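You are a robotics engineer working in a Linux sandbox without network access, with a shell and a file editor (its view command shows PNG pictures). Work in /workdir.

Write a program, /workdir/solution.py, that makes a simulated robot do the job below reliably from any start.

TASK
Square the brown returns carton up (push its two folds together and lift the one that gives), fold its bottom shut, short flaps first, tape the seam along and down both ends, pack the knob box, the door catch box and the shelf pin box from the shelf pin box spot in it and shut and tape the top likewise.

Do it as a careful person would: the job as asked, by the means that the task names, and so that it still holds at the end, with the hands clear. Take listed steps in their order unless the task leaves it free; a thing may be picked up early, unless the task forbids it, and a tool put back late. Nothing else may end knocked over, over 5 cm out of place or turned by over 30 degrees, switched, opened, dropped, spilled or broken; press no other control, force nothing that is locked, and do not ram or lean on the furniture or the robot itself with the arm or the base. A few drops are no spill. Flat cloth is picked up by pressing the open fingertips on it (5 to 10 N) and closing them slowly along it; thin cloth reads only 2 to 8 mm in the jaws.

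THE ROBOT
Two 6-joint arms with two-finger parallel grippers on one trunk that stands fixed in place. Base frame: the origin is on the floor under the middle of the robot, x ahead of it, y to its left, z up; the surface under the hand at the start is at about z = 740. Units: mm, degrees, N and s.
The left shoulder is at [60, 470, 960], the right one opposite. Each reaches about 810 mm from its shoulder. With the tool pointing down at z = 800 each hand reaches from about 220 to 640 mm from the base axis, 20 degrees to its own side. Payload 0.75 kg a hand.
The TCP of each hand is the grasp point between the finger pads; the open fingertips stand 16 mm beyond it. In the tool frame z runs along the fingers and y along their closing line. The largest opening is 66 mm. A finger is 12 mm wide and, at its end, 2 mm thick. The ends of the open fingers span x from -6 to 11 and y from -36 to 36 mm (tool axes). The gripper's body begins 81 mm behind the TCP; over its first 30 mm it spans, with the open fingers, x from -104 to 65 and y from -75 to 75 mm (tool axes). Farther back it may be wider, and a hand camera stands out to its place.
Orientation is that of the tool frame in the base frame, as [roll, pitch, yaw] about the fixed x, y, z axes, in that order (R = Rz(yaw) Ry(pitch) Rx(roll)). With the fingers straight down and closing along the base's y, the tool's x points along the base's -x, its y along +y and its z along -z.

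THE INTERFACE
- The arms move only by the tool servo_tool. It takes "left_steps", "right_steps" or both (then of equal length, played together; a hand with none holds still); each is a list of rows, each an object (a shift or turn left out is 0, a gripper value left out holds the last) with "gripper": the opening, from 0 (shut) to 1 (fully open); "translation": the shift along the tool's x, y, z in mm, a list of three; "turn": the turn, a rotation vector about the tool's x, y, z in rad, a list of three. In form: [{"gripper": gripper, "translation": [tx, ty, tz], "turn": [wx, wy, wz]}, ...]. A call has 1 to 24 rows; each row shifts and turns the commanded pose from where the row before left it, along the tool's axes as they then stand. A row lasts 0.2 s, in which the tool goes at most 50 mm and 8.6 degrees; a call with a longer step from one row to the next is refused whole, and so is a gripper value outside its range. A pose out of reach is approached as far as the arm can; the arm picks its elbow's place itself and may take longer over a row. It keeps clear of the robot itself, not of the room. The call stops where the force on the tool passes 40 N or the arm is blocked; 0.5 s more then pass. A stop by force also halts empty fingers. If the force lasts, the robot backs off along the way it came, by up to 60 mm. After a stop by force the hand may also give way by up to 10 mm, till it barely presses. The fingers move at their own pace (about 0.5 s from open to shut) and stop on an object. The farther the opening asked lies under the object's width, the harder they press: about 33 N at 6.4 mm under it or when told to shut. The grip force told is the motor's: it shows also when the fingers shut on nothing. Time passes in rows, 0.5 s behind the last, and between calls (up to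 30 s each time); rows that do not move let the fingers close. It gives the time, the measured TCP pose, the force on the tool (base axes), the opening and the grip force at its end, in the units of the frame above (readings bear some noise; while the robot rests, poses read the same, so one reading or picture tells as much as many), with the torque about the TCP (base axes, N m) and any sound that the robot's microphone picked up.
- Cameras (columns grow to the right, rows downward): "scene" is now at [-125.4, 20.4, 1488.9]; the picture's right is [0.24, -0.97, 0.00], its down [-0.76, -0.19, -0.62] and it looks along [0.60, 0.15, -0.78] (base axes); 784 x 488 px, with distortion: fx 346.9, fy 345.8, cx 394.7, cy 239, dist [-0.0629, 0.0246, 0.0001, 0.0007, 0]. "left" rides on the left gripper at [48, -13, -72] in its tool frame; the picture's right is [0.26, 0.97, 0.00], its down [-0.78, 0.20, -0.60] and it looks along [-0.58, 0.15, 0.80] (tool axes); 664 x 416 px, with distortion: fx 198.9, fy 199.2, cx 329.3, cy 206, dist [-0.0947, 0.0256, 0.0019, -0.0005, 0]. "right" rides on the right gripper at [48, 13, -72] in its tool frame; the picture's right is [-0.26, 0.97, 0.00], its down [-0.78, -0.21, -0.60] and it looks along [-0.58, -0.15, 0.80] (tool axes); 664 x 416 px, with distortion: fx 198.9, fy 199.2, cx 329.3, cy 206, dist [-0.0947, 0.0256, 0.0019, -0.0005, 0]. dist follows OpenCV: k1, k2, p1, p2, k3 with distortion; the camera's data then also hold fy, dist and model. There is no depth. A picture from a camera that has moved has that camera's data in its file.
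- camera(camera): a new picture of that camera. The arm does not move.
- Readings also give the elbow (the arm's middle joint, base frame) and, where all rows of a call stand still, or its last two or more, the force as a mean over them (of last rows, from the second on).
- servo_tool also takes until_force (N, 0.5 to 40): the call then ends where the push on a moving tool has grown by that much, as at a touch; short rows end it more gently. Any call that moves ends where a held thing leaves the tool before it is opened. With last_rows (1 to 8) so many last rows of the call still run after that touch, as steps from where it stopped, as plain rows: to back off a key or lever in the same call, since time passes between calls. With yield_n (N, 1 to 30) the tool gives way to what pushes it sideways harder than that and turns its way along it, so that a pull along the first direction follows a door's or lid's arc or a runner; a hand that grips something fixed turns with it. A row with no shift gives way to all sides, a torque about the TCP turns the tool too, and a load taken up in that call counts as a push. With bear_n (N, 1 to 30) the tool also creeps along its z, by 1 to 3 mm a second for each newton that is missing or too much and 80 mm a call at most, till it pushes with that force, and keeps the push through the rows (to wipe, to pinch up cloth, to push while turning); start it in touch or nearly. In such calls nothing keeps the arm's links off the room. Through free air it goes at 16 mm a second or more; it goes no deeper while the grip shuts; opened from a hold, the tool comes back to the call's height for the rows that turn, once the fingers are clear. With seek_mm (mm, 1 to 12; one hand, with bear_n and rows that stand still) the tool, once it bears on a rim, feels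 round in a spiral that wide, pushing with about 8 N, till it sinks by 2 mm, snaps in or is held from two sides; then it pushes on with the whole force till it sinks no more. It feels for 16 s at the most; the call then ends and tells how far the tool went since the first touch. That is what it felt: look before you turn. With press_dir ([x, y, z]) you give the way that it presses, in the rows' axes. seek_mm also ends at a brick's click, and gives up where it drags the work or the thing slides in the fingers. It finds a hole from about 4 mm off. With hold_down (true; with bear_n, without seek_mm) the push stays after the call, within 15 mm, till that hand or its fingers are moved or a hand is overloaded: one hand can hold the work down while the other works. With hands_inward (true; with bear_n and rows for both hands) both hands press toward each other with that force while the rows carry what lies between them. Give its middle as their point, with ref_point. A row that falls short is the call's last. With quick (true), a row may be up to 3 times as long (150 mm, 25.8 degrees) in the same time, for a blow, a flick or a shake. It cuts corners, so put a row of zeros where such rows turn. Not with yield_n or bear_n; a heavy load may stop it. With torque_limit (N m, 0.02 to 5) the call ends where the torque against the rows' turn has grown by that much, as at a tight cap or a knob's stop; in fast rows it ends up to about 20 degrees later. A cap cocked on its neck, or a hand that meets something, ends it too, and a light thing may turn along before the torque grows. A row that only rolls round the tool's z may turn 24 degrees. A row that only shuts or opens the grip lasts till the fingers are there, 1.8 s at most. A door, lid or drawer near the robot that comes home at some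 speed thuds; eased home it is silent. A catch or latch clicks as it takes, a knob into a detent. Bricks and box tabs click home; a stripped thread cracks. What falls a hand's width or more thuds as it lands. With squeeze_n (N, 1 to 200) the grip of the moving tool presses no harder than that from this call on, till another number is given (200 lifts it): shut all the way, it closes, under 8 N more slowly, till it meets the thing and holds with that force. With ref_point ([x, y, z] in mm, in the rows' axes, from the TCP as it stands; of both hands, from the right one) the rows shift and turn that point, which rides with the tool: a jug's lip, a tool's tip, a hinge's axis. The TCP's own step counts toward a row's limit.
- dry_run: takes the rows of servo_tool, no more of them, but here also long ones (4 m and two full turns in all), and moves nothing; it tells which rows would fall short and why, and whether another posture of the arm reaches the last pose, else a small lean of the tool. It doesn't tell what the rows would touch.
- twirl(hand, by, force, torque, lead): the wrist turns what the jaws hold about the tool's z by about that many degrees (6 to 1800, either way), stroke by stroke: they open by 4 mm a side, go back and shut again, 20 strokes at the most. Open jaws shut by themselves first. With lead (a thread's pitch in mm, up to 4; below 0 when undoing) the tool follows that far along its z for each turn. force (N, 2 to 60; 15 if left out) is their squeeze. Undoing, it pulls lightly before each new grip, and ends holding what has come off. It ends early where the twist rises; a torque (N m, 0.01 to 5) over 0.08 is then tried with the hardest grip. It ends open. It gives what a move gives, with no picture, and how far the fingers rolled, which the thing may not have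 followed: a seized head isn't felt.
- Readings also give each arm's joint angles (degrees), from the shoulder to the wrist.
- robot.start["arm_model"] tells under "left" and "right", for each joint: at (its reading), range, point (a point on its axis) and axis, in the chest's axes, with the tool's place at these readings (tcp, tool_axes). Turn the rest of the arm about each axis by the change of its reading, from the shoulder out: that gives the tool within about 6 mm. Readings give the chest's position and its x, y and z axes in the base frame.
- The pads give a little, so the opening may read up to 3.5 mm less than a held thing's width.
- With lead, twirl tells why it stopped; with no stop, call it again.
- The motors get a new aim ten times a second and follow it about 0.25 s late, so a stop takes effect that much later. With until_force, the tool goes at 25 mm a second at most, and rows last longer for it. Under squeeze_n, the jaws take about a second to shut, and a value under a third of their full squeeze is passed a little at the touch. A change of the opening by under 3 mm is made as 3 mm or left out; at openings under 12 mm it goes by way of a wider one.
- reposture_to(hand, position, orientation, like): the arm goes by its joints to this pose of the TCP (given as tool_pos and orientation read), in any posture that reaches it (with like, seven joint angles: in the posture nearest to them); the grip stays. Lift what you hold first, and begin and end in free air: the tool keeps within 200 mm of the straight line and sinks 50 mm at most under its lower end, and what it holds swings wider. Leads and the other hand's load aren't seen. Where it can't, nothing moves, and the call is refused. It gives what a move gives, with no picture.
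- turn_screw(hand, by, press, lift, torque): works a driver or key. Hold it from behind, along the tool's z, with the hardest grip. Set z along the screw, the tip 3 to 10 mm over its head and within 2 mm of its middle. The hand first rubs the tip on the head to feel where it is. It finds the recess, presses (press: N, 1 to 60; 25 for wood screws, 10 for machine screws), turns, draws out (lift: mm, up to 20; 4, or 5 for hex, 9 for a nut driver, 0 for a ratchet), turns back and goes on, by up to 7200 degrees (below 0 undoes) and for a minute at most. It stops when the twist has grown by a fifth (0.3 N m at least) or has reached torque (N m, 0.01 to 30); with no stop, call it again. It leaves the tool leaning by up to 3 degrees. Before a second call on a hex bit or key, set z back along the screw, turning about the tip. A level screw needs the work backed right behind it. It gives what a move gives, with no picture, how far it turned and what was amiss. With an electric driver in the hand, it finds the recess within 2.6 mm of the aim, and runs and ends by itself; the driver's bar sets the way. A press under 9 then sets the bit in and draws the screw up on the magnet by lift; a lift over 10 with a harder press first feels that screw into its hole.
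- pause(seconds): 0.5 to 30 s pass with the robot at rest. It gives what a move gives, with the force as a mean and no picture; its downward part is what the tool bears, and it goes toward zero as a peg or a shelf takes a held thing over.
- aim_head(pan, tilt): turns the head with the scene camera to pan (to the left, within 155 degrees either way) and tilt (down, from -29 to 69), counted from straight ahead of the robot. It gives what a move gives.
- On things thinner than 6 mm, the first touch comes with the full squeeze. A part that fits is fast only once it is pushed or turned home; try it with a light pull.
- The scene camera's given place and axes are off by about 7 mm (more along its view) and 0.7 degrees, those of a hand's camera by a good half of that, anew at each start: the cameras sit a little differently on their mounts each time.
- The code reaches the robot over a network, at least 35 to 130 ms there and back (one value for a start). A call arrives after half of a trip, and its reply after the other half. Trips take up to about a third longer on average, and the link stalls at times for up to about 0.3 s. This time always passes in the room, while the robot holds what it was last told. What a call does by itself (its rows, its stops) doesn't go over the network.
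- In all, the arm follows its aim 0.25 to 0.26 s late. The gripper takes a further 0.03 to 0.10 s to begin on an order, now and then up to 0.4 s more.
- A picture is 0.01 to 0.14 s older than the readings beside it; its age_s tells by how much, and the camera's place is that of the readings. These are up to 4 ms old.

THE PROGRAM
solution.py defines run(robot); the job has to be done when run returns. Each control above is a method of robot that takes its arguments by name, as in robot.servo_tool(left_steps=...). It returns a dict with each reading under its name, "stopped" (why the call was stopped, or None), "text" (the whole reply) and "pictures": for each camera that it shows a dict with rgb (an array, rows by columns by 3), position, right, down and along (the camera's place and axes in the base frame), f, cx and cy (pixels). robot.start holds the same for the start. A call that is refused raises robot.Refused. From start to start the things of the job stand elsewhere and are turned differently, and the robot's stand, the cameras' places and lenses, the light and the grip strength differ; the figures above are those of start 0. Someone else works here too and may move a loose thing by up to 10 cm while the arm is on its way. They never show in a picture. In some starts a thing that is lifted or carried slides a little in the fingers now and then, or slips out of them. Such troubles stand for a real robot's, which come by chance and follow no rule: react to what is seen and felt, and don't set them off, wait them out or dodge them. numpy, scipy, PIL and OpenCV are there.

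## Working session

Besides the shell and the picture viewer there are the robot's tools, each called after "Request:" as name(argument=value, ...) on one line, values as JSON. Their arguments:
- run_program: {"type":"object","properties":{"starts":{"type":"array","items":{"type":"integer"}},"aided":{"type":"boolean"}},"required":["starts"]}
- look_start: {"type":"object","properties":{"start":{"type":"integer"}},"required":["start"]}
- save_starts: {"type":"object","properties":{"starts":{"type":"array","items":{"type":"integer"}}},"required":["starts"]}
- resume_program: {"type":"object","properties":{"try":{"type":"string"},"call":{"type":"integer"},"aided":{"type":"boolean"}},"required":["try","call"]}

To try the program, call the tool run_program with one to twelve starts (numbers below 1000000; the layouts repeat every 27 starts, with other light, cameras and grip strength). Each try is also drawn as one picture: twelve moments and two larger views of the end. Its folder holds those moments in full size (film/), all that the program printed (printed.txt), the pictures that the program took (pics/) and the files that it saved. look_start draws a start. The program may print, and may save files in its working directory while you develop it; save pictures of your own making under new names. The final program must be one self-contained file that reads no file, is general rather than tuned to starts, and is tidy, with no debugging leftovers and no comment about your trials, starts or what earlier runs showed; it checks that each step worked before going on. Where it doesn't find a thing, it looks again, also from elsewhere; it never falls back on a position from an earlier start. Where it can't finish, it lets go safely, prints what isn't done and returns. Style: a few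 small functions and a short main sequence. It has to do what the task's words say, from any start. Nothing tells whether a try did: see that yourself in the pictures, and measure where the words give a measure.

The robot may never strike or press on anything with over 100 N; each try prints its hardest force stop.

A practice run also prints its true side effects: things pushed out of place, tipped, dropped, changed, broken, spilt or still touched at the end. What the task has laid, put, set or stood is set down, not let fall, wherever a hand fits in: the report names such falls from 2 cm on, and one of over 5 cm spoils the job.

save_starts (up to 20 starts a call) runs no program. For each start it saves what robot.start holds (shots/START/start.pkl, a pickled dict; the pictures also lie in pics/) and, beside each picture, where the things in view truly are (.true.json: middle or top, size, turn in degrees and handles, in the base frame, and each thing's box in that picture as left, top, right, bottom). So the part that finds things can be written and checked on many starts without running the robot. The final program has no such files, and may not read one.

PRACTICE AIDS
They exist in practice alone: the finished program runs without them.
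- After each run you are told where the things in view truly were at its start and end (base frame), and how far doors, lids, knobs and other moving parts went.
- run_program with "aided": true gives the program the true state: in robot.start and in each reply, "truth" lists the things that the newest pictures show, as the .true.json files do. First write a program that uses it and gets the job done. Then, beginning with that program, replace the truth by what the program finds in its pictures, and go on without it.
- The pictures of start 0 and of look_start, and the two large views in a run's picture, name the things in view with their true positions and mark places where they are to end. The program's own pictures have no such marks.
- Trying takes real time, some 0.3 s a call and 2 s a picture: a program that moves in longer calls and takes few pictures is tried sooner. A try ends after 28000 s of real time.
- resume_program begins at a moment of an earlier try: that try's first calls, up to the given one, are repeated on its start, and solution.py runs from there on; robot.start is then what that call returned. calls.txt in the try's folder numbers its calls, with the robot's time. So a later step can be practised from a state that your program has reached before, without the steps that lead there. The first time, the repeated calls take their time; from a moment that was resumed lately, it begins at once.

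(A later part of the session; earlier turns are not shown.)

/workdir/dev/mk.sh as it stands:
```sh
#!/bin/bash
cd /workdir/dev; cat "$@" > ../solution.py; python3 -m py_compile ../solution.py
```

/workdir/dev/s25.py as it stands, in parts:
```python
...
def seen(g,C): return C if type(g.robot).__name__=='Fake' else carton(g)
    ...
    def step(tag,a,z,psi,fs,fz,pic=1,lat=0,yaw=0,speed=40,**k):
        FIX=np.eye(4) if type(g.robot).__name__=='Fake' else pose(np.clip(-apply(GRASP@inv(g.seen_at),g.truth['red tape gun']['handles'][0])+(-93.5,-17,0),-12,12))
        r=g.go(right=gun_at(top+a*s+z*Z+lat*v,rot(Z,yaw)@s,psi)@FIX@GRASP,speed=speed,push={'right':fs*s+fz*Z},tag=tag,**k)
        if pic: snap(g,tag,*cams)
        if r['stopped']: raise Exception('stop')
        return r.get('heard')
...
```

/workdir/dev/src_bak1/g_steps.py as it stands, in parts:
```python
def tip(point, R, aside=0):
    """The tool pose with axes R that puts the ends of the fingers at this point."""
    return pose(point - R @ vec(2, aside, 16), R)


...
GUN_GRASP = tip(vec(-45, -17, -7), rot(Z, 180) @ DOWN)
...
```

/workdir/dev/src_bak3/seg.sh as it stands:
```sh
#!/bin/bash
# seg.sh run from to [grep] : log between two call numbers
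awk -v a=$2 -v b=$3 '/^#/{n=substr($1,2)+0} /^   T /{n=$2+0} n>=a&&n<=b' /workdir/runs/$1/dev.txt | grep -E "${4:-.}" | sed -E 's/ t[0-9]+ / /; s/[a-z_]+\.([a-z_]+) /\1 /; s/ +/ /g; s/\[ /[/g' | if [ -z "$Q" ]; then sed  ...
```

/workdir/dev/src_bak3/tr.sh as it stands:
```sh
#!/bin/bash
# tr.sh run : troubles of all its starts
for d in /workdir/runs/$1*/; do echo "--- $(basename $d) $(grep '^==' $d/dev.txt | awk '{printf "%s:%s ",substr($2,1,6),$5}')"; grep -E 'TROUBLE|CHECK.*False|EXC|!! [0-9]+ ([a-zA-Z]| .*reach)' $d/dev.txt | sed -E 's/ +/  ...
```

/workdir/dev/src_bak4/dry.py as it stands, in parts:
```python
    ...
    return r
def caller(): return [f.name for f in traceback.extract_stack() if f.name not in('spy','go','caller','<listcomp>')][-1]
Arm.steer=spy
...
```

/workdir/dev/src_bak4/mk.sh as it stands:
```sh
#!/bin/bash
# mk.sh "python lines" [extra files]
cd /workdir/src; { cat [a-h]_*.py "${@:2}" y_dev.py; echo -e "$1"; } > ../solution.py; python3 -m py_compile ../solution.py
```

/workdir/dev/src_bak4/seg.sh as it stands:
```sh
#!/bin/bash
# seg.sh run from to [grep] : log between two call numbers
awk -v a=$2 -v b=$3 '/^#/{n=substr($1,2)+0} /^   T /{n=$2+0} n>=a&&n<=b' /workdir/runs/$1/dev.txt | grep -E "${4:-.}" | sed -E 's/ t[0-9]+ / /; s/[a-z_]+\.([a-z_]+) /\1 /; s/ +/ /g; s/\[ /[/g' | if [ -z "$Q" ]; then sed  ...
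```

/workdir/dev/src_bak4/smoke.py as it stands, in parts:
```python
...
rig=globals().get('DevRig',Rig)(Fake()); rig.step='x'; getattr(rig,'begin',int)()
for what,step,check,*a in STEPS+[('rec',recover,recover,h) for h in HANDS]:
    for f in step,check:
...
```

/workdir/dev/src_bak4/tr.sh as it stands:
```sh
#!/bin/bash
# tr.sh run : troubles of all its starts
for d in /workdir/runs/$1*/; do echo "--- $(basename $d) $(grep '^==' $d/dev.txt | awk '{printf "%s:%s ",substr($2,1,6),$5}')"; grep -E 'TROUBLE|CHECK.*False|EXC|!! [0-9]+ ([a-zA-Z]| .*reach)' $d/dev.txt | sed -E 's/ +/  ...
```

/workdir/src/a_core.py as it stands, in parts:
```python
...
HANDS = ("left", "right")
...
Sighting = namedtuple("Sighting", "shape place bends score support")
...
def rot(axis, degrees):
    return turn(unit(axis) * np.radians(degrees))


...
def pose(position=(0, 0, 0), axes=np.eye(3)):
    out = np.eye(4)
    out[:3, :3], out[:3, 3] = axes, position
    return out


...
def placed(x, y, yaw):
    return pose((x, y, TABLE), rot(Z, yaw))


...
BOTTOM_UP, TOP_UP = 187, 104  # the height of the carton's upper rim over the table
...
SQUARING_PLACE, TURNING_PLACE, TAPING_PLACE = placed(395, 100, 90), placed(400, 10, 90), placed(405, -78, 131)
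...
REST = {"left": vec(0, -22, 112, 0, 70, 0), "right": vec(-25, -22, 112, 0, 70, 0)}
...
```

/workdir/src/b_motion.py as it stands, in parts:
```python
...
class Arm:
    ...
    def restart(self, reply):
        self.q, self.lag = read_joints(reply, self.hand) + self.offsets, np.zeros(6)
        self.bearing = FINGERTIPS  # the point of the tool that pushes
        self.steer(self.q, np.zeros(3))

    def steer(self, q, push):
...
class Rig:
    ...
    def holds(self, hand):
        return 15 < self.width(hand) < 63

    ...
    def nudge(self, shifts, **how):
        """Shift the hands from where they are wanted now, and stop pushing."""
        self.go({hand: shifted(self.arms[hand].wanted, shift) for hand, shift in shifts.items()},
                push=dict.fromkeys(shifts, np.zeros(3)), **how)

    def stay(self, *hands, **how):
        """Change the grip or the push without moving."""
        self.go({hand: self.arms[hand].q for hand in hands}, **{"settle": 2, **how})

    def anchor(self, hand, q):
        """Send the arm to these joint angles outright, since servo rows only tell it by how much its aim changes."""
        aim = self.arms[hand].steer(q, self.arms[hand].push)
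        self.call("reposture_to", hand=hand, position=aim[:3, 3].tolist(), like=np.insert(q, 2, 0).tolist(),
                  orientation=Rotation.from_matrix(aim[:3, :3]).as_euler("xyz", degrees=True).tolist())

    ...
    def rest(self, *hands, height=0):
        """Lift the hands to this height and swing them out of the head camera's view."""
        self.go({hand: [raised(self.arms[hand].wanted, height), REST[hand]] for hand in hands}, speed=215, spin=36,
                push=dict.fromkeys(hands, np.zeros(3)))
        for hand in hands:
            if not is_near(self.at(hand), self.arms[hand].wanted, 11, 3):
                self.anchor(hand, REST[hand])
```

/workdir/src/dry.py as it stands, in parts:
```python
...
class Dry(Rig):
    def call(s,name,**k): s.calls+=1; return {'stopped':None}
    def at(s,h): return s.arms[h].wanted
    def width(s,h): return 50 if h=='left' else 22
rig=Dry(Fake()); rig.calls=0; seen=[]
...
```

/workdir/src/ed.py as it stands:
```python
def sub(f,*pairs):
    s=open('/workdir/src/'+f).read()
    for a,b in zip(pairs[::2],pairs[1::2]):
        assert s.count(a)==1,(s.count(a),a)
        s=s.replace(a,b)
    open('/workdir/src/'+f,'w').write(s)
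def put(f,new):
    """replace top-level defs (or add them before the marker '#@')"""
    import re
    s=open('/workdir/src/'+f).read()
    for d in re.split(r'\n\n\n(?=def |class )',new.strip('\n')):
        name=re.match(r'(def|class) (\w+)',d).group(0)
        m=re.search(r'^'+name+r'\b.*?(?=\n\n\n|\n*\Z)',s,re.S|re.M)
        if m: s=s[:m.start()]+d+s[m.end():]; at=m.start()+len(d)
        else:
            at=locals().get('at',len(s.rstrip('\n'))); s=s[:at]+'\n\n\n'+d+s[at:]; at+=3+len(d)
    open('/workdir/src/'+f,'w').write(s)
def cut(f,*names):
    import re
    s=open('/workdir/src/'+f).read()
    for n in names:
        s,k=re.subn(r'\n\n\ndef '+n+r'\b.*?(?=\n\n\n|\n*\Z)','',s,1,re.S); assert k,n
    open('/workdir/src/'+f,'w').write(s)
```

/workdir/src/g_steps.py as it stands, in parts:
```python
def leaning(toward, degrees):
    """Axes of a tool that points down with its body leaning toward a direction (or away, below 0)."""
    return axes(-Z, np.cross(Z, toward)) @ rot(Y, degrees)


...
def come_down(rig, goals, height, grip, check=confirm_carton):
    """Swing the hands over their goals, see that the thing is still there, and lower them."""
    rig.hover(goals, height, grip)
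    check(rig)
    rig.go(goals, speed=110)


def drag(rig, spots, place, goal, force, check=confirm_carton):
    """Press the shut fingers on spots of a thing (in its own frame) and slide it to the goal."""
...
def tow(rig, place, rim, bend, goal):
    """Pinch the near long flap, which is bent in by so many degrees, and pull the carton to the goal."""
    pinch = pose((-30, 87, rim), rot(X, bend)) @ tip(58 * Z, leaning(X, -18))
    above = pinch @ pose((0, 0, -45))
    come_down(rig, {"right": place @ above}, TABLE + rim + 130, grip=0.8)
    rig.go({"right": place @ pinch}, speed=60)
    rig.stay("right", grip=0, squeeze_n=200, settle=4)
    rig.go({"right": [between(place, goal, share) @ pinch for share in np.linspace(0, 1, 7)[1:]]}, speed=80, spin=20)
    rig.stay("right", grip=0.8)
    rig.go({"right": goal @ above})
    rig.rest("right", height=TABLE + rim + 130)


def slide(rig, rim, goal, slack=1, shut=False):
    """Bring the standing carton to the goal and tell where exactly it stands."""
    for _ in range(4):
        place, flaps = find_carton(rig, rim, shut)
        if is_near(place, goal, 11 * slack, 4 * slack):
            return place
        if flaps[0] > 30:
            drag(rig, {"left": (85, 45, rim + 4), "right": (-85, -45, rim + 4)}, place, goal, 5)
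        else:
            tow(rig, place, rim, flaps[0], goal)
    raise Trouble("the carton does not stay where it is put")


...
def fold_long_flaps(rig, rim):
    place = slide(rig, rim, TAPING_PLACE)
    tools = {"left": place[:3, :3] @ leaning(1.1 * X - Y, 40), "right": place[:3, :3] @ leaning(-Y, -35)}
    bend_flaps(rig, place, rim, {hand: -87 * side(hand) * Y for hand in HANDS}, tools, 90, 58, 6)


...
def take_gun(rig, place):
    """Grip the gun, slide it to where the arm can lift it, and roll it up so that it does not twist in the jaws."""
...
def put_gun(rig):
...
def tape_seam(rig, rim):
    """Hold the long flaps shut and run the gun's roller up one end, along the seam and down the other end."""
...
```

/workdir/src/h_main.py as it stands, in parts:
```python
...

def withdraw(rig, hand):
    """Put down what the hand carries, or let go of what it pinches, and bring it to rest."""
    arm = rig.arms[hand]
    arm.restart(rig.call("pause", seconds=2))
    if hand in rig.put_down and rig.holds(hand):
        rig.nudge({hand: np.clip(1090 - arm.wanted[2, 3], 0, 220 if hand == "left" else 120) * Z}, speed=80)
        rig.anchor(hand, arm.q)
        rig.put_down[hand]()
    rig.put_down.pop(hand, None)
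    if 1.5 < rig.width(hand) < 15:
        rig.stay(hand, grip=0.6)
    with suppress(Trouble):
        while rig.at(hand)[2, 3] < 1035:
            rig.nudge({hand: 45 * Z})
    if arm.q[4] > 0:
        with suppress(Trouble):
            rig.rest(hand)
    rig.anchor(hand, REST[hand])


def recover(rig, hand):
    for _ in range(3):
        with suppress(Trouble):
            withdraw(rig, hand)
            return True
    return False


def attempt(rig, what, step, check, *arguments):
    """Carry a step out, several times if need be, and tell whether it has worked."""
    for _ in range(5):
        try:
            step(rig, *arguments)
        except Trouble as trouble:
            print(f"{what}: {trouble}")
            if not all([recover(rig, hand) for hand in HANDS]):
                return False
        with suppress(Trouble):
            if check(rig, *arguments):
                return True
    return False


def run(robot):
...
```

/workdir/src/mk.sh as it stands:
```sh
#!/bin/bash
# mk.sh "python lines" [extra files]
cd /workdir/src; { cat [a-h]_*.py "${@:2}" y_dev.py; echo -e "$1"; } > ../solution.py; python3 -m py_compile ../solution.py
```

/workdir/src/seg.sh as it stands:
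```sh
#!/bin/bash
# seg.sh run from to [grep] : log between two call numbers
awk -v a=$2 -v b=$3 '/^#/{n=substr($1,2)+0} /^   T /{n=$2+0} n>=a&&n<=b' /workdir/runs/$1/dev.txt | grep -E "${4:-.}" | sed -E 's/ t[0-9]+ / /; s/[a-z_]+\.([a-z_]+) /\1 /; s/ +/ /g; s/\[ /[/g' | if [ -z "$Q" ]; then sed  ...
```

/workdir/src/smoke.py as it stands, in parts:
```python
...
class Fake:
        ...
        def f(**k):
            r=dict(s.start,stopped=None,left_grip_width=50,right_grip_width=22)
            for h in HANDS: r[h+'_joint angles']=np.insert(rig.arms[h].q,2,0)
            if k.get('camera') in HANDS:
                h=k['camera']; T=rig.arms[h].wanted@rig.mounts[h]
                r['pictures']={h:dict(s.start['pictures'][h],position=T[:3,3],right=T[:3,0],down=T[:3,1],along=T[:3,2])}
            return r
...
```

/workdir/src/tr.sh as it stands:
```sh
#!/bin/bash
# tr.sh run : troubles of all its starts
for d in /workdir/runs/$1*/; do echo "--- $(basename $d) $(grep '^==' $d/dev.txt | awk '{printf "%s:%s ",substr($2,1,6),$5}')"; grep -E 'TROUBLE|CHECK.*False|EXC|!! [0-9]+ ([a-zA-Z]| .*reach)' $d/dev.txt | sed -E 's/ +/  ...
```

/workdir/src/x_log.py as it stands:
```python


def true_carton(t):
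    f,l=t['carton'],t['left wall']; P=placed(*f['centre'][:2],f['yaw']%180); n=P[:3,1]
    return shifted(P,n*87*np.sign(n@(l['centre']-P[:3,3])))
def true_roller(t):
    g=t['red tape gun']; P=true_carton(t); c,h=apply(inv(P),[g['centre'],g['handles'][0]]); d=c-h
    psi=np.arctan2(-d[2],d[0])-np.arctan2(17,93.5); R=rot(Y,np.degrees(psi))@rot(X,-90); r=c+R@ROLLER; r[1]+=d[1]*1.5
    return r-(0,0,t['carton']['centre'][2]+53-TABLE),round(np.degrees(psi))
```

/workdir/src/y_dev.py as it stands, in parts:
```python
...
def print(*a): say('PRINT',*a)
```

```bash
cd /workdir/src; cat > z1.py <<'EOF'
from ed import *
sub('h_main.py','def recover(rig, hand):','def withdraw(rig, hand):')
put('h_main.py','''
def withdraw(rig, hand):
    """Put down what the hand carries, or let go of what it pinches, and bring it to rest."""
    arm = rig.arms[hand]
    arm.restart(rig.call("pause", seconds=2))
    if hand in rig.put_down and rig.holds(hand):
        rig.nudge({hand: np.clip(1090 - arm.wanted[2, 3], 0, 220 if hand == "left" else 120) * Z}, speed=80)
        rig.anchor(hand, arm.q)
        rig.put_down[hand]()
    rig.put_down.pop(hand, None)
    if 1.5 < rig.width(hand) < 15:
        rig.stay(hand, grip=0.6)
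    with suppress(Trouble):
        while rig.at(hand)[2, 3] < 1035:
            rig.nudge({hand: 45 * Z})
    if arm.q[4] > 0:
        with suppress(Trouble):
            rig.rest(hand)
    rig.anchor(hand, REST[hand])


def recover(rig, hand):
    for _ in range(3):
        with suppress(Trouble):
            withdraw(rig, hand)
            return True
    return False
''')
put('h_main.py','''
def attempt(rig, what, step, check, *arguments):
    """Carry a step out, several times if need be, and tell whether it has worked."""
    for _ in range(5):
        try:
            step(rig, *arguments)
        except Trouble as trouble:
            print(f"{what}: {trouble}")
            if not all([recover(rig, hand) for hand in HANDS]):
                return False
        with suppress(Trouble):
            if check(rig, *arguments):
                return True
    return False
''')
EOF
./py z1.py; sed -i "s/('rec',recover,recover,h)/('rec',withdraw,recover,h)/" smoke.py
cat > t_reach.py <<'EOF'
confirm_carton=lambda rig:None
come_down.__defaults__=(lambda rig:None,); drag.__defaults__=(lambda rig:None,)
def ok(f,*a):
    seen.clear()
    for h in HANDS: rig.arms[h].steer(REST[h],0*Z)
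    try: f(rig,*a)
    except Trouble as e: return 'X'
    L=max(s[2] for s in seen); return '.' if L<10.6 else 'l' if L<11.2 else 'L'
def table(name,f):
    print(name)
    for x in (450,430,405,380,360):
        print(x,' | '.join(' '.join(''.join(ok(f,placed(x,y,a)) for a in A) for y in Yy) for Yy,A in (((60,10,-40),(75,90,105)),((-40,-78,-120),(115,131,145)))))
for rim in BOTTOM_UP,TOP_UP:
    for b in (-30,0,28,55):
        table(f'tow {rim} {b}',lambda rig,P:tow(rig,P,rim,b,TAPING_PLACE))
    table(f'drag {rim}',lambda rig,P:drag(rig,{"left": (85, 45, rim + 4), "right": (-85, -45, rim + 4)},P,TAPING_PLACE,5))
EOF
./mk.sh "del print"; sed -i 's/def caller(): return \[f.name/def caller(): return "" if "reach" in sys.argv[-1] else [f.name/' dry.py; time ./dry.py t_reach.py
```

```text
tow 187 -30
450 ... ... ... | ... ... ...
430 ... ... ... | ... ... ...
405 ... ... ... | ... ... ...
380 ... ... ... | ... ... ...
360 ... ... ... | ... ... ...
tow 187 0
450 ... ... ... | ... ... ...
430 ... ... ... | ... ... ...
405 ... ... ... | ... ... ...
380 ... ... ... | ... ... ...
360 ... ... ... | ... ... ...
tow 187 28
450 .XX ..X ... | XXX .XX .XX
430 .XX ..X ... | XXX .XX .XX
405 ..X ... ... | .XX .XX .XX
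380 ..X ... ... | .XX ..X .XX
360 ... ... ... | ..X .XX .XX
tow 187 55
450 XXX XXX XXX | XXX XXX XXX
430 XXX XXX XXX | XXX XXX XXX
405 XXX XXX XXX | XXX XXX XXX
380 XXX XXX XXX | XXX XXX XXX
360 XXX XXX XXX | XXX XXX XXX
drag 187
450 ... ... ... | ... ... ...
430 ... ... ... | ... ... ...
405 ... ... ... | ... ... ...
380 ... ... ... | ... ... ...
360 ... ... ... | ... ... ...
tow 104 -30
450 ... ... ... | ... ... ...
430 ... ... ... | ... ... ...
405 ... ... ... | ... ... ...
380 ... ... ... | ... ... ...
360 ... ... ... | ... ... ...
tow 104 0
450 ... ... ... | ... ... ...
430 ... ... ... | ... ... ...
405 ... ... ... | ... ... ...
380 ... ... ... | ... ... ...
360 ... ... ... | ... ... ...
tow 104 28
450 ..X ... ... | .XX ..X ..X
430 ..X ... ... | .XX ..X ...
405 ... ... ... | ..X ... ...
380 ... ... ... | ... ... ...
360 ... ... ... | ... ... ...
tow 104 55
450 XXX XXX XXX | XXX XXX XXX
430 XXX XXX XXX | XXX XXX XXX
405 XXX XXX XXX | XXX XXX XXX
380 XXX XXX XXX | XXX XXX XXX
360 XXX XXX XXX | XXX XXX XXX
drag 104
450 ... ... ... | ... ... ...
430 ... ... ... | ... ... ...
405 ... ... ... | ... ... ...
380 ... ... ... | ... ... ...
360 ... ... ... | ... ... ...
real	0m43.599s
user	0m43.604s
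sys	0m0.088s
```

```bash
cd /workdir/src; cat > z1.py <<'EOF'
from ed import *
sub('g_steps.py','''    pinch = pose((-30, 87, rim), rot(X, bend)) @ tip(58 * Z, leaning(X, -18))
''','''    pinch = tip((-30, 87, rim) + 58 * rot(X, bend) @ Z, rot(X, min(bend, 5)) @ leaning(X, -18))
''',"flaps[0] > 30","flaps[0] > 35")
EOF
./py z1.py; cat t_dry.py | head -30
cat > t_reach2.py <<'EOF'
exec(open('/workdir/src/t_reach.py').read().split('def table')[0])
gun_in_hand=lambda rig:GUN_GRASP
def tape(rig,P,rim):
    globals().update(slide=lambda *a,**k:P,confirm_carton=lambda rig:P,find_gun=lambda rig:pose((420,-550,769),rot(Z,10)),confirm_gun=lambda rig,p:p)
    rig.carton=Sighting(0,P,0,0,0); rig.put_down={}; rig.gun_home=None
    fold_long_flaps(rig,rim); tape_seam(rig,rim)
for rim in BOTTOM_UP,TOP_UP:
    for dx in (20,10,0,-10,-20):
        print(rim,dx,' '.join(''.join(ok(tape,placed(405+dx,-78+dy,131+a),rim) for a in (-6,0,6)) for dy in (20,10,0,-10,-20)))
def gun(rig,P):
    rig.put_down={}; rig.gun_home=None; take_gun(rig,P); put_gun(rig)
for x in (580,540,500,460,420,380,340,300):
    print(x,' '.join(''.join(ok(gun,pose((x,y,769),rot(Z,a))) for a in (-35,-15,10,35,55)) for y in (-400,-470,-550,-630,-700)))
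EOF
./mk.sh "del print"; time ./dry.py t_reach2.py; grep -h -o "red\[[-0-9,]*\][-0-9]*" /workdir/runs/05[4-9]*/dev.txt -m1 | tr '\n' ' '
```

```text
def confirm_carton(rig): return rig.carton.place
come_down.__defaults__=drag.__defaults__=(confirm_carton,)
confirm_box=lambda r,n,p:p
confirm_gun=lambda r,p:p
rig.carton=Sighting(0,TAPING_PLACE,0,0,0); feed('has_buckled',False,True)
test('rest',lambda r:r.rest(*HANDS))
for P in (placed(285,78,5),placed(406,102,98),placed(500,160,-30)):
    test('box',pick_box,'shelf pin box',P); test('box',set_box,'shelf pin box',SLOTS[2],0); rig.rest('left',height=850)
P=placed(648,104,0); test('dragbox',drag,{'left':(0,0,34)},P,placed(490,200,0),4)
for P in (placed(410,-105,90),placed(486,-183,63),placed(510,-126,89),placed(378,-119,105),placed(488,-57,106)):
    test('drag',drag,{"left": (95, 40, 6), "right": (-230, 0, 13)},P,SQUARING_PLACE,6)
feed('find_sleeve',(SQUARING_PLACE,2),(placed(395,15,90),92)); test('square',square_up); test('stand',stand_up)
for x,y,a in (428,-511,-14),(457,-574,-12),(512,-497,33),(432,-512,40),(590,-600,0),(350,-450,0):
    test('gun',take_gun,pose((x,y,769),rot(Z,a))); rig.put_down and test('  put',lambda r:r.put_down['right']())
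feed('find_gun',pose((420,-550,769),rot(Z,10))); feed('gun_in_hand',GUN_GRASP); feed('find_box',SLOTS[0])
import io,contextlib,re
def worst(name,f,base,*a):
    o=io.StringIO()
    with contextlib.redirect_stdout(o):
        for k in range(0,360,60):
            for t in -3.9,3.9:
                P=base@pose(rot(Z,k)@X*10.9,rot(Z,t)); feed('find_carton',(P,[0]*4)); rig.carton=Sighting(0,P,0,0,0); test(name,f,*a)
    v={}
    for k,x,w in re.findall(r'(\w+) ([\d.]+) \((.*?)\)',o.getvalue()): v.setdefault(k,[]).append((float(x),w))
    print(name,{k:(max if k in('load','jump','leaflet') else min)(x) for k,x in v.items()},[l for l in o.getvalue().split('\n') if 'TROU' in l])
for rim in BOTTOM_UP,TOP_UP:
    worst('short',fold_short_flaps,TURNING_PLACE,rim); worst('long',fold_long_flaps,TAPING_PLACE,rim); worst('tape',tape_seam,TAPING_PLACE,rim)
for r in 0,-90,-270: feed('find_turned_carton',(r,shifted(TURNING_PLACE,88*Z))); worst('flip',turn_top_up,TURNING_PLACE)
worst('splay',splay_flaps,TURNING_PLACE)
187 20 l.. ... l.. ll. ll.
187 10 l.. ... ... l.. ll.
187 0 l.. ... ... ... l..
187 -10 l.. ... ... ... ...
187 -20 l.. ... ... ... ...
104 20 l.. l.. ll. ll. lll
104 10 l.. l.. l.. ll. ll.
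104 0 l.. l.. l.. l.. ll.
104 -10 l.. l.. l.. l.. l..
104 -20 l.. l.. ... l.. l..
580 ..... ..... ..... ..... .....
540 ..... ..... ..... ..... .....
500 ..... ..... ..... ..... .....
460 ..... ..... ..... ..... .....
420 ..... ..... ..... ..... .....
380 ..... ..... ..... ..... .....
340 ..... ..... ..... ..... .....
300 ..... ..... ..... ..... .....
red[428,-511,769]-14 red[555,-582,769]14 red[448,-566,769]-3 red[495,-450,769]1 red[506,-466,769]24 red[470,-500,769]10 red[420,-550,769]10 red[555,-582,769]14 red[448,-566,769]-3 red[455,-532,769]-7 red[470,-500,769]10 red[437,-449,769]21 red[424,-500,769]14 red[490,-526,769]24 red[512,-497,769]29 red[492,-448,769]27 red[440,-510,769]-2 red[470,-550,769]10 red[420,-550,769]10 red[470,-500,769]10 red[457,-574,769]-13 red[500,-566,769]-2 red[432,-512,769]36 red[494,-559,769]-9 red[470,-500,769]10 red[470,-500,769]10 red[487,-512,769]2 red[488,-531,769]-15 red[451,-488,769]8 red[420,-550,769]10 red[420,-550,769]10 
real	1m49.684s
user	1m49.774s
sys	0m0.052s
```

```bash
cd /workdir/src; ./mk.sh "FILM={'drag':24}; LIMIT=3; RESUME=('059_start24','tape1'); STOP='flip'" x_log.py; ./smoke.py
```

```text
square_up trouble the carton does not stay where it is put
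smoke ok
```

Request:
resume_program(try="059_start24", call=194, aided=true)

```text
start 24: the program ran to its end; ended at 711 s after 76 calls; force stops 0; side effects: none; picture: runs/060_start24/film.png
truly, at the start (base frame, mm): knob box middle [299.0, 161.0, 759.0], turned -102.0 degrees; brown returns carton inside top [365.0, -105.0, 828.0], turned -90.0 degrees; door catch box middle [424.0, 167.0, 755.0], turned 71.0 degrees; shelf pin box middle [520.0, 120.0, 757.0], turned -81.0 degrees; brown returns carton left bottom flap middle [320.0, -70.0, 749.0], turned to 0.0 degrees (shut 90.0, open 0.0); brown returns carton front bottom flap middle [316.0, -105.0, 742.0], turned to 0.0 degrees (shut 90.0, open 0.0); brown returns carton left wall middle [410.0, -70.0, 749.0], turned to 2.0 degrees (shut 90.0, open 0.0); brown returns carton back bottom flap middle [316.0, -275.0, 752.0], turned to 0.0 degrees (shut 90.0, open 0.0); brown returns carton back wall middle [410.0, -275.0, 752.0], turned to 178.0 degrees (shut 90.0, open 0.0); brown returns carton left top flap middle [500.0, -70.0, 749.0], turned to 0.0 degrees (shut 90.0, open 0.0); brown returns carton front top flap middle [504.0, -105.0, 742.0], turned to 0.0 degrees (shut 90.0, open 0.0); brown returns carton back top flap middle [504.0, -275.0, 752.0], turned to 0.0 degrees (shut 90.0, open 0.0)
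truly, at the end (base frame, mm): brown returns carton middle [331.0, -130.0, 876.0], turned -54.0 degrees; knob box middle [555.0, 349.0, 759.0], turned -91.0 degrees; brown returns carton inside top [402.0, -80.0, 921.0], turned -54.0 degrees; door catch box middle [384.0, 353.0, 755.0], turned 89.0 degrees; shelf pin box middle [470.0, 352.0, 757.0], turned -91.0 degrees; red tape gun middle [418.0, -548.0, 769.0], turned 11.0 degrees
truly, parts that move: brown returns carton left bottom flap turns from 90 (shut) to 0 (open) degrees: 0 at the start, 0 to 150.1 on the way, 90.9 at the end; brown returns carton front bottom flap turns from 90 (shut) to 0 (open) degrees: 0 at the start, 0 to 90.3 on the way, 90.3 at the end; brown returns carton left wall turns from 90 (shut) to 0 (open) degrees: 2 at the start, 2 to 135 on the way, 89.5 at the end; brown returns carton back bottom flap turns from 90 (shut) to 0 (open) degrees: 0 at the start, -0.1 to 90.3 on the way, 90.3 at the end; brown returns carton back wall turns from 90 (shut) to 0 (open) degrees: 178 at the start, 45 to 178 on the way, 90.5 at the end; brown returns carton left top flap turns from 90 (shut) to 0 (open) degrees: 0 at the start, 0 to 0 on the way, 0 at the end; brown returns carton front top flap turns from 90 (shut) to 0 (open) degrees: 0 at the start, -0.4 to 4.2 on the way, 0.4 at the end; brown returns carton back top flap turns from 90 (shut) to 0 (open) degrees: 0 at the start, -2.6 to 3.7 on the way, 0.2 at the end
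```

```bash
cd /workdir/src; ./tr.sh 060; ./seg.sh 060_start24 195 212 'drag|T |fit_carton|stay' | cut -c1-110
```

```text
--- 060_start24 tape1:194 flip:269 finish: 
tints |44 104 
 T 197 th90 bb=53 fb=53 lb=91 rb=88 bt=-1 ft=2 lt=0
#198 come_down l p[325 -44 965] e[-3 -2 7] a1 F[1 -2 7] g0.0 L9.0
#198 come_down r p[507 -118 962] e[2 3 4] a1 F[4 3 6] g0.0 L8.8
#199 drag l p[327 -44 954] e[0 -2 8] a1 F[2 0 8] g0.0 L9.0
#199 drag r p[507 -118 953] e[2 2 6] a1 F[1 2 10] g0.0 L8.8
 T 200 car[349,-145,876]-51/90 bb=83 fb=85 rb=89 bt=0 ft=3
#201 stay l p[327 -44 949] e[0 -2 3] a1 F[2 -3 10] g0.0 L9.0
#201 stay r p[507 -119 947] e[2 2 1] a1 F[4 3 13] g0.0 L8.8
#202 drag l p[314 -37 950] e[1 2 4] a1 F[5 -6 4] g0.0 L8.8
#202 drag r p[495 -117 948] e[4 -2 1] a0 F[10 6 6] g0.0 L8.7
 T 203 car[334,-138,876]-52/90 th89 bb=90 fb=90 rb=90 bt=-2
#204 rest l p[370 470 1076] e[-1 0 4] a1 F[8 0 3] g0.0 L3.3
#204 rest r p[343 -601 1075] e[1 0 2] a0 F[6 -3 4] g0.0 L3.3
 T 205 car[332,-137,876]-54/90 red[420,-550,769]10/0
 fit fit_carton [401 -79 740] 127.2 [1 57 93 55 92] d49/17 s609 q1.29
 T 208 th90 bb=53 fb=53 lb=91 rb=88 bt=-1 ft=1 lt=0
#211 stay l p[369 -44 949] e[-3 -3 1] a1 F[3 -5 18] g65.6 L9.2
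```

Request:
run_program(starts=[31,33,49,51,27,32], aided=true)

```text
start 31: the program ran to its end; ended at 1364 s after 526 calls; force stops 0; side effects: none; picture: runs/061_start31/film.png
truly, at the start (base frame, mm): brown returns carton middle [460.0, -55.0, 742.0], turned -90.0 degrees; knob box middle [319.0, 132.0, 759.0], turned 3.0 degrees; brown returns carton inside top [415.0, -55.0, 828.0], turned -90.0 degrees; door catch box middle [468.0, 162.0, 755.0], turned -86.0 degrees; shelf pin box middle [570.0, 170.0, 757.0], turned -81.0 degrees; brown returns carton front bottom flap middle [366.0, -55.0, 742.0], turned to 0.0 degrees (shut 90.0, open 0.0); brown returns carton left bottom flap middle [370.0, -20.0, 749.0], turned to 0.0 degrees (shut 90.0, open 0.0); brown returns carton back bottom flap middle [366.0, -225.0, 752.0], turned to 0.0 degrees (shut 90.0, open 0.0); brown returns carton left wall middle [460.0, -20.0, 749.0], turned to 2.0 degrees (shut 90.0, open 0.0); brown returns carton back wall middle [460.0, -225.0, 752.0], turned to 178.0 degrees (shut 90.0, open 0.0); brown returns carton left top flap middle [550.0, -20.0, 749.0], turned to 0.0 degrees (shut 90.0, open 0.0); brown returns carton front top flap middle [554.0, -55.0, 742.0], turned to 0.0 degrees (shut 90.0, open 0.0); brown returns carton back top flap middle [554.0, -225.0, 752.0], turned to 0.0 degrees (shut 90.0, open 0.0)
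truly, at the end (base frame, mm): brown returns carton middle [465.0, -20.0, 792.0], turned -49.0 degrees; knob box middle [434.0, -54.0, 766.0], turned -50.0 degrees; brown returns carton inside top [400.0, -77.0, 748.0], turned -49.0 degrees; door catch box middle [377.0, -103.0, 762.0], turned -50.0 degrees; shelf pin box middle [422.0, -64.0, 802.0], turned 41.0 degrees; red tape gun middle [472.0, -498.0, 769.0], turned 12.0 degrees
truly, parts that move: brown returns carton front bottom flap turns from 90 (shut) to 0 (open) degrees: 0 at the start, 0 to 90.3 on the way, 90 at the end; brown returns carton left bottom flap turns from 90 (shut) to 0 (open) degrees: 0 at the start, 0 to 150.2 on the way, 89.7 at the end; brown returns carton back bottom flap turns from 90 (shut) to 0 (open) degrees: 0 at the start, 0 to 90.3 on the way, 90 at the end; brown returns carton left wall turns from 90 (shut) to 0 (open) degrees: 2 at the start, 2 to 135 on the way, 87.7 at the end; brown returns carton back wall turns from 90 (shut) to 0 (open) degrees: 178 at the start, 45 to 178 on the way, 92.3 at the end; brown returns carton left top flap turns from 90 (shut) to 0 (open) degrees: 0 at the start, 0 to 149.8 on the way, 91.5 at the end; brown returns carton front top flap turns from 90 (shut) to 0 (open) degrees: 0 at the start, -57.8 to 90.3 on the way, 90.3 at the end; brown returns carton back top flap turns from 90 (shut) to 0 (open) degrees: 0 at the start, -61.2 to 90.3 on the way, 90.2 at the end

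start 33: the program ran to its end; ended at 1263 s after 485 calls; force stops 0; side effects: none; picture: runs/061_start33/film.png
truly, at the start (base frame, mm): knob box middle [309.0, 188.0, 759.0], turned -96.0 degrees; brown returns carton inside top [419.0, -75.0, 828.0], turned -91.0 degrees; door catch box middle [426.0, 208.0, 755.0], turned 109.0 degrees; shelf pin box middle [527.0, 229.0, 757.0], turned -102.0 degrees; brown returns carton left bottom flap middle [374.0, -40.0, 749.0], turned to 0.0 degrees (shut 90.0, open 0.0); brown returns carton front bottom flap middle [370.0, -75.0, 742.0], turned to 0.0 degrees (shut 90.0, open 0.0); brown returns carton back bottom flap middle [368.0, -245.0, 752.0], turned to 0.0 degrees (shut 90.0, open 0.0); brown returns carton left wall middle [464.0, -41.0, 749.0], turned to 2.0 degrees (shut 90.0, open 0.0); brown returns carton back wall middle [462.0, -246.0, 752.0], turned to 178.0 degrees (shut 90.0, open 0.0); brown returns carton left top flap middle [554.0, -41.0, 749.0], turned to 0.0 degrees (shut 90.0, open 0.0); brown returns carton front top flap middle [558.0, -77.0, 742.0], turned to 0.0 degrees (shut 90.0, open 0.0); brown returns carton back top flap middle [556.0, -246.0, 752.0], turned to 0.0 degrees (shut 90.0, open 0.0); red tape gun middle [437.0, -449.0, 769.0], turned 21.0 degrees
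truly, at the end (base frame, mm): brown returns carton middle [476.0, -16.0, 792.0], turned -50.0 degrees; knob box middle [443.0, -53.0, 766.0], turned -53.0 degrees; brown returns carton inside top [410.0, -72.0, 748.0], turned -50.0 degrees; door catch box middle [383.0, -96.0, 762.0], turned 129.0 degrees; shelf pin box middle [431.0, -61.0, 802.0], turned 40.0 degrees; red tape gun middle [437.0, -449.0, 769.0], turned 22.0 degrees
truly, parts that move: brown returns carton left bottom flap turns from 90 (shut) to 0 (open) degrees: 0 at the start, 0 to 149.6 on the way, 89.7 at the end; brown returns carton front bottom flap turns from 90 (shut) to 0 (open) degrees: 0 at the start, 0 to 90.3 on the way, 90 at the end; brown returns carton back bottom flap turns from 90 (shut) to 0 (open) degrees: 0 at the start, 0 to 90.3 on the way, 90 at the end; brown returns carton left wall turns from 90 (shut) to 0 (open) degrees: 2 at the start, 2 to 135 on the way, 88.4 at the end; brown returns carton back wall turns from 90 (shut) to 0 (open) degrees: 178 at the start, 45 to 178 on the way, 91.6 at the end; brown returns carton left top flap turns from 90 (shut) to 0 (open) degrees: 0 at the start, 0 to 150.2 on the way, 91.6 at the end; brown returns carton front top flap turns from 90 (shut) to 0 (open) degrees: 0 at the start, -54.9 to 90.4 on the way, 90.3 at the end; brown returns carton back top flap turns from 90 (shut) to 0 (open) degrees: 0 at the start, -59.4 to 90.3 on the way, 90.3 at the end

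start 49: the program ran to its end; ended at 1281 s after 503 calls; force stops 0; side effects: none; picture: runs/061_start49/film.png
truly, at the start (base frame, mm): brown returns carton middle [408.0, -61.0, 742.0], turned -82.0 degrees; knob box middle [342.0, 185.0, 759.0], turned 163.0 degrees; brown returns carton inside top [364.0, -67.0, 828.0], turned -82.0 degrees; door catch box middle [494.0, 222.0, 755.0], turned -90.0 degrees; shelf pin box middle [575.0, 188.0, 757.0], turned -92.0 degrees; brown returns carton left bottom flap middle [314.0, -39.0, 749.0], turned to 0.0 degrees (shut 90.0, open 0.0); brown returns carton front bottom flap middle [315.0, -74.0, 742.0], turned to 0.0 degrees (shut 90.0, open 0.0); brown returns carton left wall middle [403.0, -26.0, 749.0], turned to 2.0 degrees (shut 90.0, open 0.0); brown returns carton back bottom flap middle [340.0, -243.0, 752.0], turned to 0.0 degrees (shut 90.0, open 0.0); brown returns carton back wall middle [432.0, -229.0, 752.0], turned to 178.0 degrees (shut 90.0, open 0.0); brown returns carton left top flap middle [492.0, -13.0, 749.0], turned to 0.0 degrees (shut 90.0, open 0.0); brown returns carton front top flap middle [501.0, -47.0, 742.0], turned to 0.0 degrees (shut 90.0, open 0.0); brown returns carton back top flap middle [525.0, -215.0, 752.0], turned to 0.0 degrees (shut 90.0, open 0.0)
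truly, at the end (base frame, mm): brown returns carton middle [471.0, -13.0, 792.0], turned -49.0 degrees; knob box middle [436.0, -51.0, 766.0], turned 128.0 degrees; brown returns carton inside top [406.0, -70.0, 748.0], turned -49.0 degrees; door catch box middle [380.0, -98.0, 762.0], turned -50.0 degrees; shelf pin box middle [421.0, -56.0, 802.0], turned 39.0 degrees; red tape gun middle [480.0, -513.0, 769.0], turned 3.0 degrees
truly, parts that move: brown returns carton left bottom flap turns from 90 (shut) to 0 (open) degrees: 0 at the start, 0 to 149.7 on the way, 89.7 at the end; brown returns carton front bottom flap turns from 90 (shut) to 0 (open) degrees: 0 at the start, 0 to 90.3 on the way, 90 at the end; brown returns carton left wall turns from 90 (shut) to 0 (open) degrees: 2 at the start, 2 to 135 on the way, 88.4 at the end; brown returns carton back bottom flap turns from 90 (shut) to 0 (open) degrees: 0 at the start, 0 to 90.3 on the way, 90 at the end; brown returns carton back wall turns from 90 (shut) to 0 (open) degrees: 178 at the start, 45 to 178 on the way, 91.6 at the end; brown returns carton left top flap turns from 90 (shut) to 0 (open) degrees: 0 at the start, 0 to 149.8 on the way, 91.6 at the end; brown returns carton front top flap turns from 90 (shut) to 0 (open) degrees: 0 at the start, -56.7 to 90.4 on the way, 90.3 at the end; brown returns carton back top flap turns from 90 (shut) to 0 (open) degrees: 0 at the start, -59.5 to 90.3 on the way, 90.3 at the end

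start 51: the program ran to its end; ended at 1303 s after 499 calls; force stops 0; side effects: none; picture: runs/061_start51/film.png
truly, at the start (base frame, mm): brown returns carton middle [410.0, -105.0, 742.0], turned -90.0 degrees; knob box middle [299.0, 161.0, 759.0], turned -102.0 degrees; brown returns carton inside top [365.0, -105.0, 828.0], turned -90.0 degrees; door catch box middle [424.0, 167.0, 755.0], turned 71.0 degrees; shelf pin box middle [520.0, 120.0, 757.0], turned -81.0 degrees; brown returns carton left bottom flap middle [320.0, -70.0, 749.0], turned to 0.0 degrees (shut 90.0, open 0.0); brown returns carton front bottom flap middle [316.0, -105.0, 742.0], turned to 0.0 degrees (shut 90.0, open 0.0); brown returns carton left wall middle [410.0, -70.0, 749.0], turned to 2.0 degrees (shut 90.0, open 0.0); brown returns carton back bottom flap middle [316.0, -275.0, 752.0], turned to 0.0 degrees (shut 90.0, open 0.0); brown returns carton left top flap middle [500.0, -70.0, 749.0], turned to 0.0 degrees (shut 90.0, open 0.0); brown returns carton back wall middle [410.0, -275.0, 752.0], turned to 178.0 degrees (shut 90.0, open 0.0); brown returns carton front top flap middle [504.0, -105.0, 742.0], turned to 0.0 degrees (shut 90.0, open 0.0); brown returns carton back top flap middle [504.0, -275.0, 752.0], turned to 0.0 degrees (shut 90.0, open 0.0)
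truly, at the end (base frame, mm): brown returns carton middle [473.0, -31.0, 792.0], turned -51.0 degrees; knob box middle [440.0, -61.0, 766.0], turned -53.0 degrees; brown returns carton inside top [406.0, -86.0, 748.0], turned -51.0 degrees; door catch box middle [381.0, -110.0, 762.0], turned 129.0 degrees; shelf pin box middle [430.0, -76.0, 802.0], turned 39.0 degrees; red tape gun middle [507.0, -440.0, 767.0], turned 124.0 degrees
truly, parts that move: brown returns carton left bottom flap turns from 90 (shut) to 0 (open) degrees: 0 at the start, 0 to 150.3 on the way, 89.7 at the end; brown returns carton front bottom flap turns from 90 (shut) to 0 (open) degrees: 0 at the start, 0 to 90.3 on the way, 90 at the end; brown returns carton left wall turns from 90 (shut) to 0 (open) degrees: 2 at the start, 2 to 135 on the way, 88.1 at the end; brown returns carton back bottom flap turns from 90 (shut) to 0 (open) degrees: 0 at the start, -0.4 to 90.3 on the way, 90 at the end; brown returns carton left top flap turns from 90 (shut) to 0 (open) degrees: 0 at the start, 0 to 150.5 on the way, 91.4 at the end; brown returns carton back wall turns from 90 (shut) to 0 (open) degrees: 178 at the start, 45 to 178 on the way, 91.9 at the end; brown returns carton front top flap turns from 90 (shut) to 0 (open) degrees: 0 at the start, -55 to 90.3 on the way, 53.4 at the end; brown returns carton back top flap turns from 90 (shut) to 0 (open) degrees: 0 at the start, -61 to 90.3 on the way, 53.4 at the end

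start 27: the program ran to its end; ended at 1286 s after 493 calls; force stops 0; side effects: none; picture: runs/061_start27/film.png
truly, at the start (base frame, mm): knob box middle [285.0, 78.0, 759.0], turned -85.0 degrees; brown returns carton inside top [429.0, -131.0, 828.0], turned -107.0 degrees; door catch box middle [401.0, 92.0, 755.0], turned -66.0 degrees; shelf pin box middle [527.0, 109.0, 757.0], turned -57.0 degrees; brown returns carton back wall middle [423.0, -306.0, 752.0], turned to 178.0 degrees (shut 90.0, open 0.0); brown returns carton back bottom flap middle [333.0, -280.0, 752.0], turned to 0.0 degrees (shut 90.0, open 0.0); brown returns carton back top flap middle [513.0, -333.0, 752.0], turned to 0.0 degrees (shut 90.0, open 0.0); brown returns carton front bottom flap middle [382.0, -117.0, 742.0], turned to 0.0 degrees (shut 90.0, open 0.0); brown returns carton left wall middle [482.0, -110.0, 749.0], turned to 2.0 degrees (shut 90.0, open 0.0); brown returns carton left bottom flap middle [396.0, -84.0, 749.0], turned to 0.0 degrees (shut 90.0, open 0.0); brown returns carton front top flap middle [562.0, -170.0, 742.0], turned to 0.0 degrees (shut 90.0, open 0.0); brown returns carton left top flap middle [568.0, -136.0, 749.0], turned to 0.0 degrees (shut 90.0, open 0.0); red tape gun middle [428.0, -511.0, 769.0], turned -14.0 degrees; carton leaflet middle [779.0, -221.0, 873.0], turned -90.0 degrees
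truly, at the end (base frame, mm): brown returns carton middle [474.0, -18.0, 792.0], turned -48.0 degrees; knob box middle [443.0, -48.0, 766.0], turned -50.0 degrees; brown returns carton inside top [409.0, -76.0, 748.0], turned -48.0 degrees; door catch box middle [385.0, -98.0, 762.0], turned -50.0 degrees; shelf pin box middle [432.0, -54.0, 802.0], turned 41.0 degrees; red tape gun middle [424.0, -499.0, 769.0], turned 2.0 degrees
truly, parts that move: brown returns carton back wall turns from 90 (shut) to 0 (open) degrees: 178 at the start, 45 to 178 on the way, 92 at the end; brown returns carton back bottom flap turns from 90 (shut) to 0 (open) degrees: 0 at the start, 0 to 90.4 on the way, 90 at the end; brown returns carton back top flap turns from 90 (shut) to 0 (open) degrees: 0 at the start, -64.1 to 90.3 on the way, 90.2 at the end; brown returns carton front bottom flap turns from 90 (shut) to 0 (open) degrees: 0 at the start, 0 to 90.3 on the way, 90 at the end; brown returns carton left wall turns from 90 (shut) to 0 (open) degrees: 2 at the start, 2 to 135 on the way, 88 at the end; brown returns carton left bottom flap turns from 90 (shut) to 0 (open) degrees: 0 at the start, 0 to 150.1 on the way, 89.7 at the end; brown returns carton front top flap turns from 90 (shut) to 0 (open) degrees: 0 at the start, -59.9 to 90.4 on the way, 90.3 at the end; brown returns carton left top flap turns from 90 (shut) to 0 (open) degrees: 0 at the start, 0 to 149.8 on the way, 91.1 at the end

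start 32: the program ran to its end; ended at 1341 s after 509 calls; force stops 0; side effects: none; picture: runs/061_start32/film.png
truly, at the start (base frame, mm): brown returns carton middle [428.0, -16.0, 742.0], turned -85.0 degrees; knob box middle [348.0, 202.0, 759.0], turned -41.0 degrees; brown returns carton inside top [384.0, -20.0, 828.0], turned -85.0 degrees; door catch box middle [475.0, 240.0, 755.0], turned -115.0 degrees; shelf pin box middle [593.0, 139.0, 757.0], turned -72.0 degrees; brown returns carton front bottom flap middle [335.0, -24.0, 742.0], turned to 0.0 degrees (shut 90.0, open 0.0); brown returns carton left bottom flap middle [336.0, 11.0, 749.0], turned to 0.0 degrees (shut 90.0, open 0.0); brown returns carton left wall middle [425.0, 19.0, 749.0], turned to 2.0 degrees (shut 90.0, open 0.0); brown returns carton back bottom flap middle [351.0, -194.0, 752.0], turned to 0.0 degrees (shut 90.0, open 0.0); brown returns carton back wall middle [444.0, -185.0, 752.0], turned to 178.0 degrees (shut 90.0, open 0.0); brown returns carton left top flap middle [515.0, 28.0, 749.0], turned to 0.0 degrees (shut 90.0, open 0.0); brown returns carton front top flap middle [522.0, -7.0, 742.0], turned to 0.0 degrees (shut 90.0, open 0.0); brown returns carton back top flap middle [538.0, -176.0, 752.0], turned to 0.0 degrees (shut 90.0, open 0.0)
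truly, at the end (base frame, mm): brown returns carton middle [471.0, -24.0, 792.0], turned -50.0 degrees; knob box middle [432.0, -57.0, 766.0], turned -52.0 degrees; brown returns carton inside top [405.0, -80.0, 748.0], turned -50.0 degrees; door catch box middle [378.0, -109.0, 762.0], turned -51.0 degrees; shelf pin box middle [423.0, -68.0, 802.0], turned 39.0 degrees; red tape gun middle [503.0, -466.0, 769.0], turned 27.0 degrees
truly, parts that move: brown returns carton front bottom flap turns from 90 (shut) to 0 (open) degrees: 0 at the start, -0.3 to 90.3 on the way, 90 at the end; brown returns carton left bottom flap turns from 90 (shut) to 0 (open) degrees: 0 at the start, 0 to 149.7 on the way, 89.7 at the end; brown returns carton left wall turns from 90 (shut) to 0 (open) degrees: 2 at the start, 2 to 135 on the way, 88.3 at the end; brown returns carton back bottom flap turns from 90 (shut) to 0 (open) degrees: 0 at the start, 0 to 90.4 on the way, 90 at the end; brown returns carton back wall turns from 90 (shut) to 0 (open) degrees: 178 at the start, 45 to 178 on the way, 91.7 at the end; brown returns carton left top flap turns from 90 (shut) to 0 (open) degrees: 0 at the start, 0 to 149.6 on the way, 91.6 at the end; brown returns carton front top flap turns from 90 (shut) to 0 (open) degrees: 0 at the start, -57.2 to 90.4 on the way, 90.3 at the end; brown returns carton back top flap turns from 90 (shut) to 0 (open) degrees: 0 at the start, -62 to 90.3 on the way, 90.3 at the end
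```

```bash
cd /workdir/src; W=200 ./tr.sh 061; sort -k4 -n /tmp/mem.log | tail -2; awk '{s+=$5}END{print s/NR}' /tmp/mem.log; pkill -f mem.sh; grep -B4 -A12 "left the tool" /workdir/runs/061_start51/dev.txt | grep -E '^#|!!| T ' | cut -c1-150 | head -20
```

```text
--- 061_start27 survey:0 clear:31 square:92 stand:132 short1:144 long1:155 tape1:176 flip:264 splay:294 pack1:304 pack2:323 pack3:342 short2:371 long2:382 tape2:404 finish: 
tints |42 100 |62 109 
--- 061_start31 survey:0 clear:31 square:92 stand:136 short1:148 long1:159 tape1:180 flip:277 splay:307 pack1:317 pack2:336 pack3:355 short2:374 long2:385 tape2:407 finish: 
TROUBLE 259 stopped in row 10 (right hand): the held thing left the tool; the commanded pose is now the measured one ['tape_seam', 'put_gun', 'go', 'play', 'play', 'call', 'call']
TROUBLE 420 stopped in row 6 (right hand): the held thing left the tool; the commanded pose is now the measured one ['tape_seam', 'take_gun', 'go', 'play', 'play', 'call', 'call']
CHECK tape2 False
tints |46 102 |-24 |50 108 
--- 061_start32 survey:0 clear:31 square:110 stand:150 short1:162 long1:173 tape1:194 flip:281 splay:311 pack1:321 pack2:340 pack3:359 short2:378 long2:399 tape2:421 finish: 
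TROUBLE 37 the knob box has been moved ['clear_table', 'pick_box', 'confirm_box', 'confirm']
CHECK clear False
tints |60 106 |62 108 
--- 061_start33 survey:0 clear:31 square:82 stand:126 short1:138 long1:149 tape1:170 flip:257 splay:287 pack1:297 pack2:316 pack3:335 short2:354 long2:375 tape2:397 finish: 
tints |28 105 |41 108 
--- 061_start49 survey:0 clear:31 square:102 stand:142 short1:154 long1:165 tape1:186 flip:274 splay:304 pack1:314 pack2:333 pack3:352 short2:371 long2:392 tape2:414 finish: 
tints |38 101 |57 105 
--- 061_start51 survey:0 clear:31 square:92 stand:132 short1:144 long1:165 tape1:186 flip:273 splay:295 pack1:305 pack2:324 pack3:343 short2:362 long2:383 tape2:405 
TROUBLE 423 stopped in row 9 (right hand): the held thing left the tool; the commanded pose is now the measured one ['tape_seam', 'go', 'play', 'play', 'call', 'call']
CHECK tape2 False
TROUBLE 442 the tape gun is not to be seen ['tape_seam', 'find_gun', 'search']
CHECK tape2 False
TROUBLE 458 the tape gun is not to be seen ['tape_seam', 'find_gun', 'search']
CHECK tape2 False
TROUBLE 474 the tape gun is not to be seen ['tape_seam', 'find_gun', 'search']
CHECK tape2 False
TROUBLE 490 the tape gun is not to be seen ['tape_seam', 'find_gun', 'search']
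CHECK tape2 False
EXC Abort('tape the top') [('run', 1350), ('DO', 1369)]
tints |39 99 |-23 |-22 |-21 |-22 |-23 
05:23:54  13 1319.33 4.58
05:23:34  13 1394.16 5.37
0
#421 t1162 take_gun.anchor r p[579 -558 1288] e[2 3 -2] a2 F[10 0 -2] g21.7 q[-9 -5 100 -5 -21 97] L6.1
   T 422 car[473,-31,792]-51/90 red[597,-532,1274]79/105 kno[440,-61,766]-53/0 doo[381,-110,762]129/0 she[430,-76,802]39/0 bt=90 ft=90 lt=91
#425 t1172 withdraw.nudge l p[376 -49 903] e[0 1 -7] a1 F[-1 2 -5] g66.0 q[60 34 77 -7 31 20] L9.5
#426 t1173 withdraw.nudge l p[376 -50 949] e[-1 0 -6] a1 F[-1 1 -5] g66.0 q[60 31 73 -6 38 19] L9.4
#427 t1174 withdraw.nudge l p[375 -52 993] e[-2 -2 -7] a1 F[-1 0 -6] g66.0 q[60 29 68 -4 45 17] L9.3
#428 t1175 withdraw.nudge l p[376 -52 1039] e[0 -2 -7] a1 F[0 2 -6] g66.0 q[60 29 59 -4 54 16] L9.3
#429 t1179 withdraw.rest l p[372 470 1076] e[0 0 3] a1 F[8 -1 4] g66.0 q[0 -22 112 4 66 1] L3.3
#430 t1180 withdraw.anchor l p[369 470 1076] e[-2 0 3] a0 F[8 0 5] g66.0 q[0 -23 112 4 66 1] L3.3
#432 t1186 withdraw.anchor r p[339 -600 1069] e[-3 2 -4] a1 F[0 1 -7] g0.0 q[-24 -22 113 -5 69 -1] L3.3
   T 433 red[507,-440,767]124/176
```

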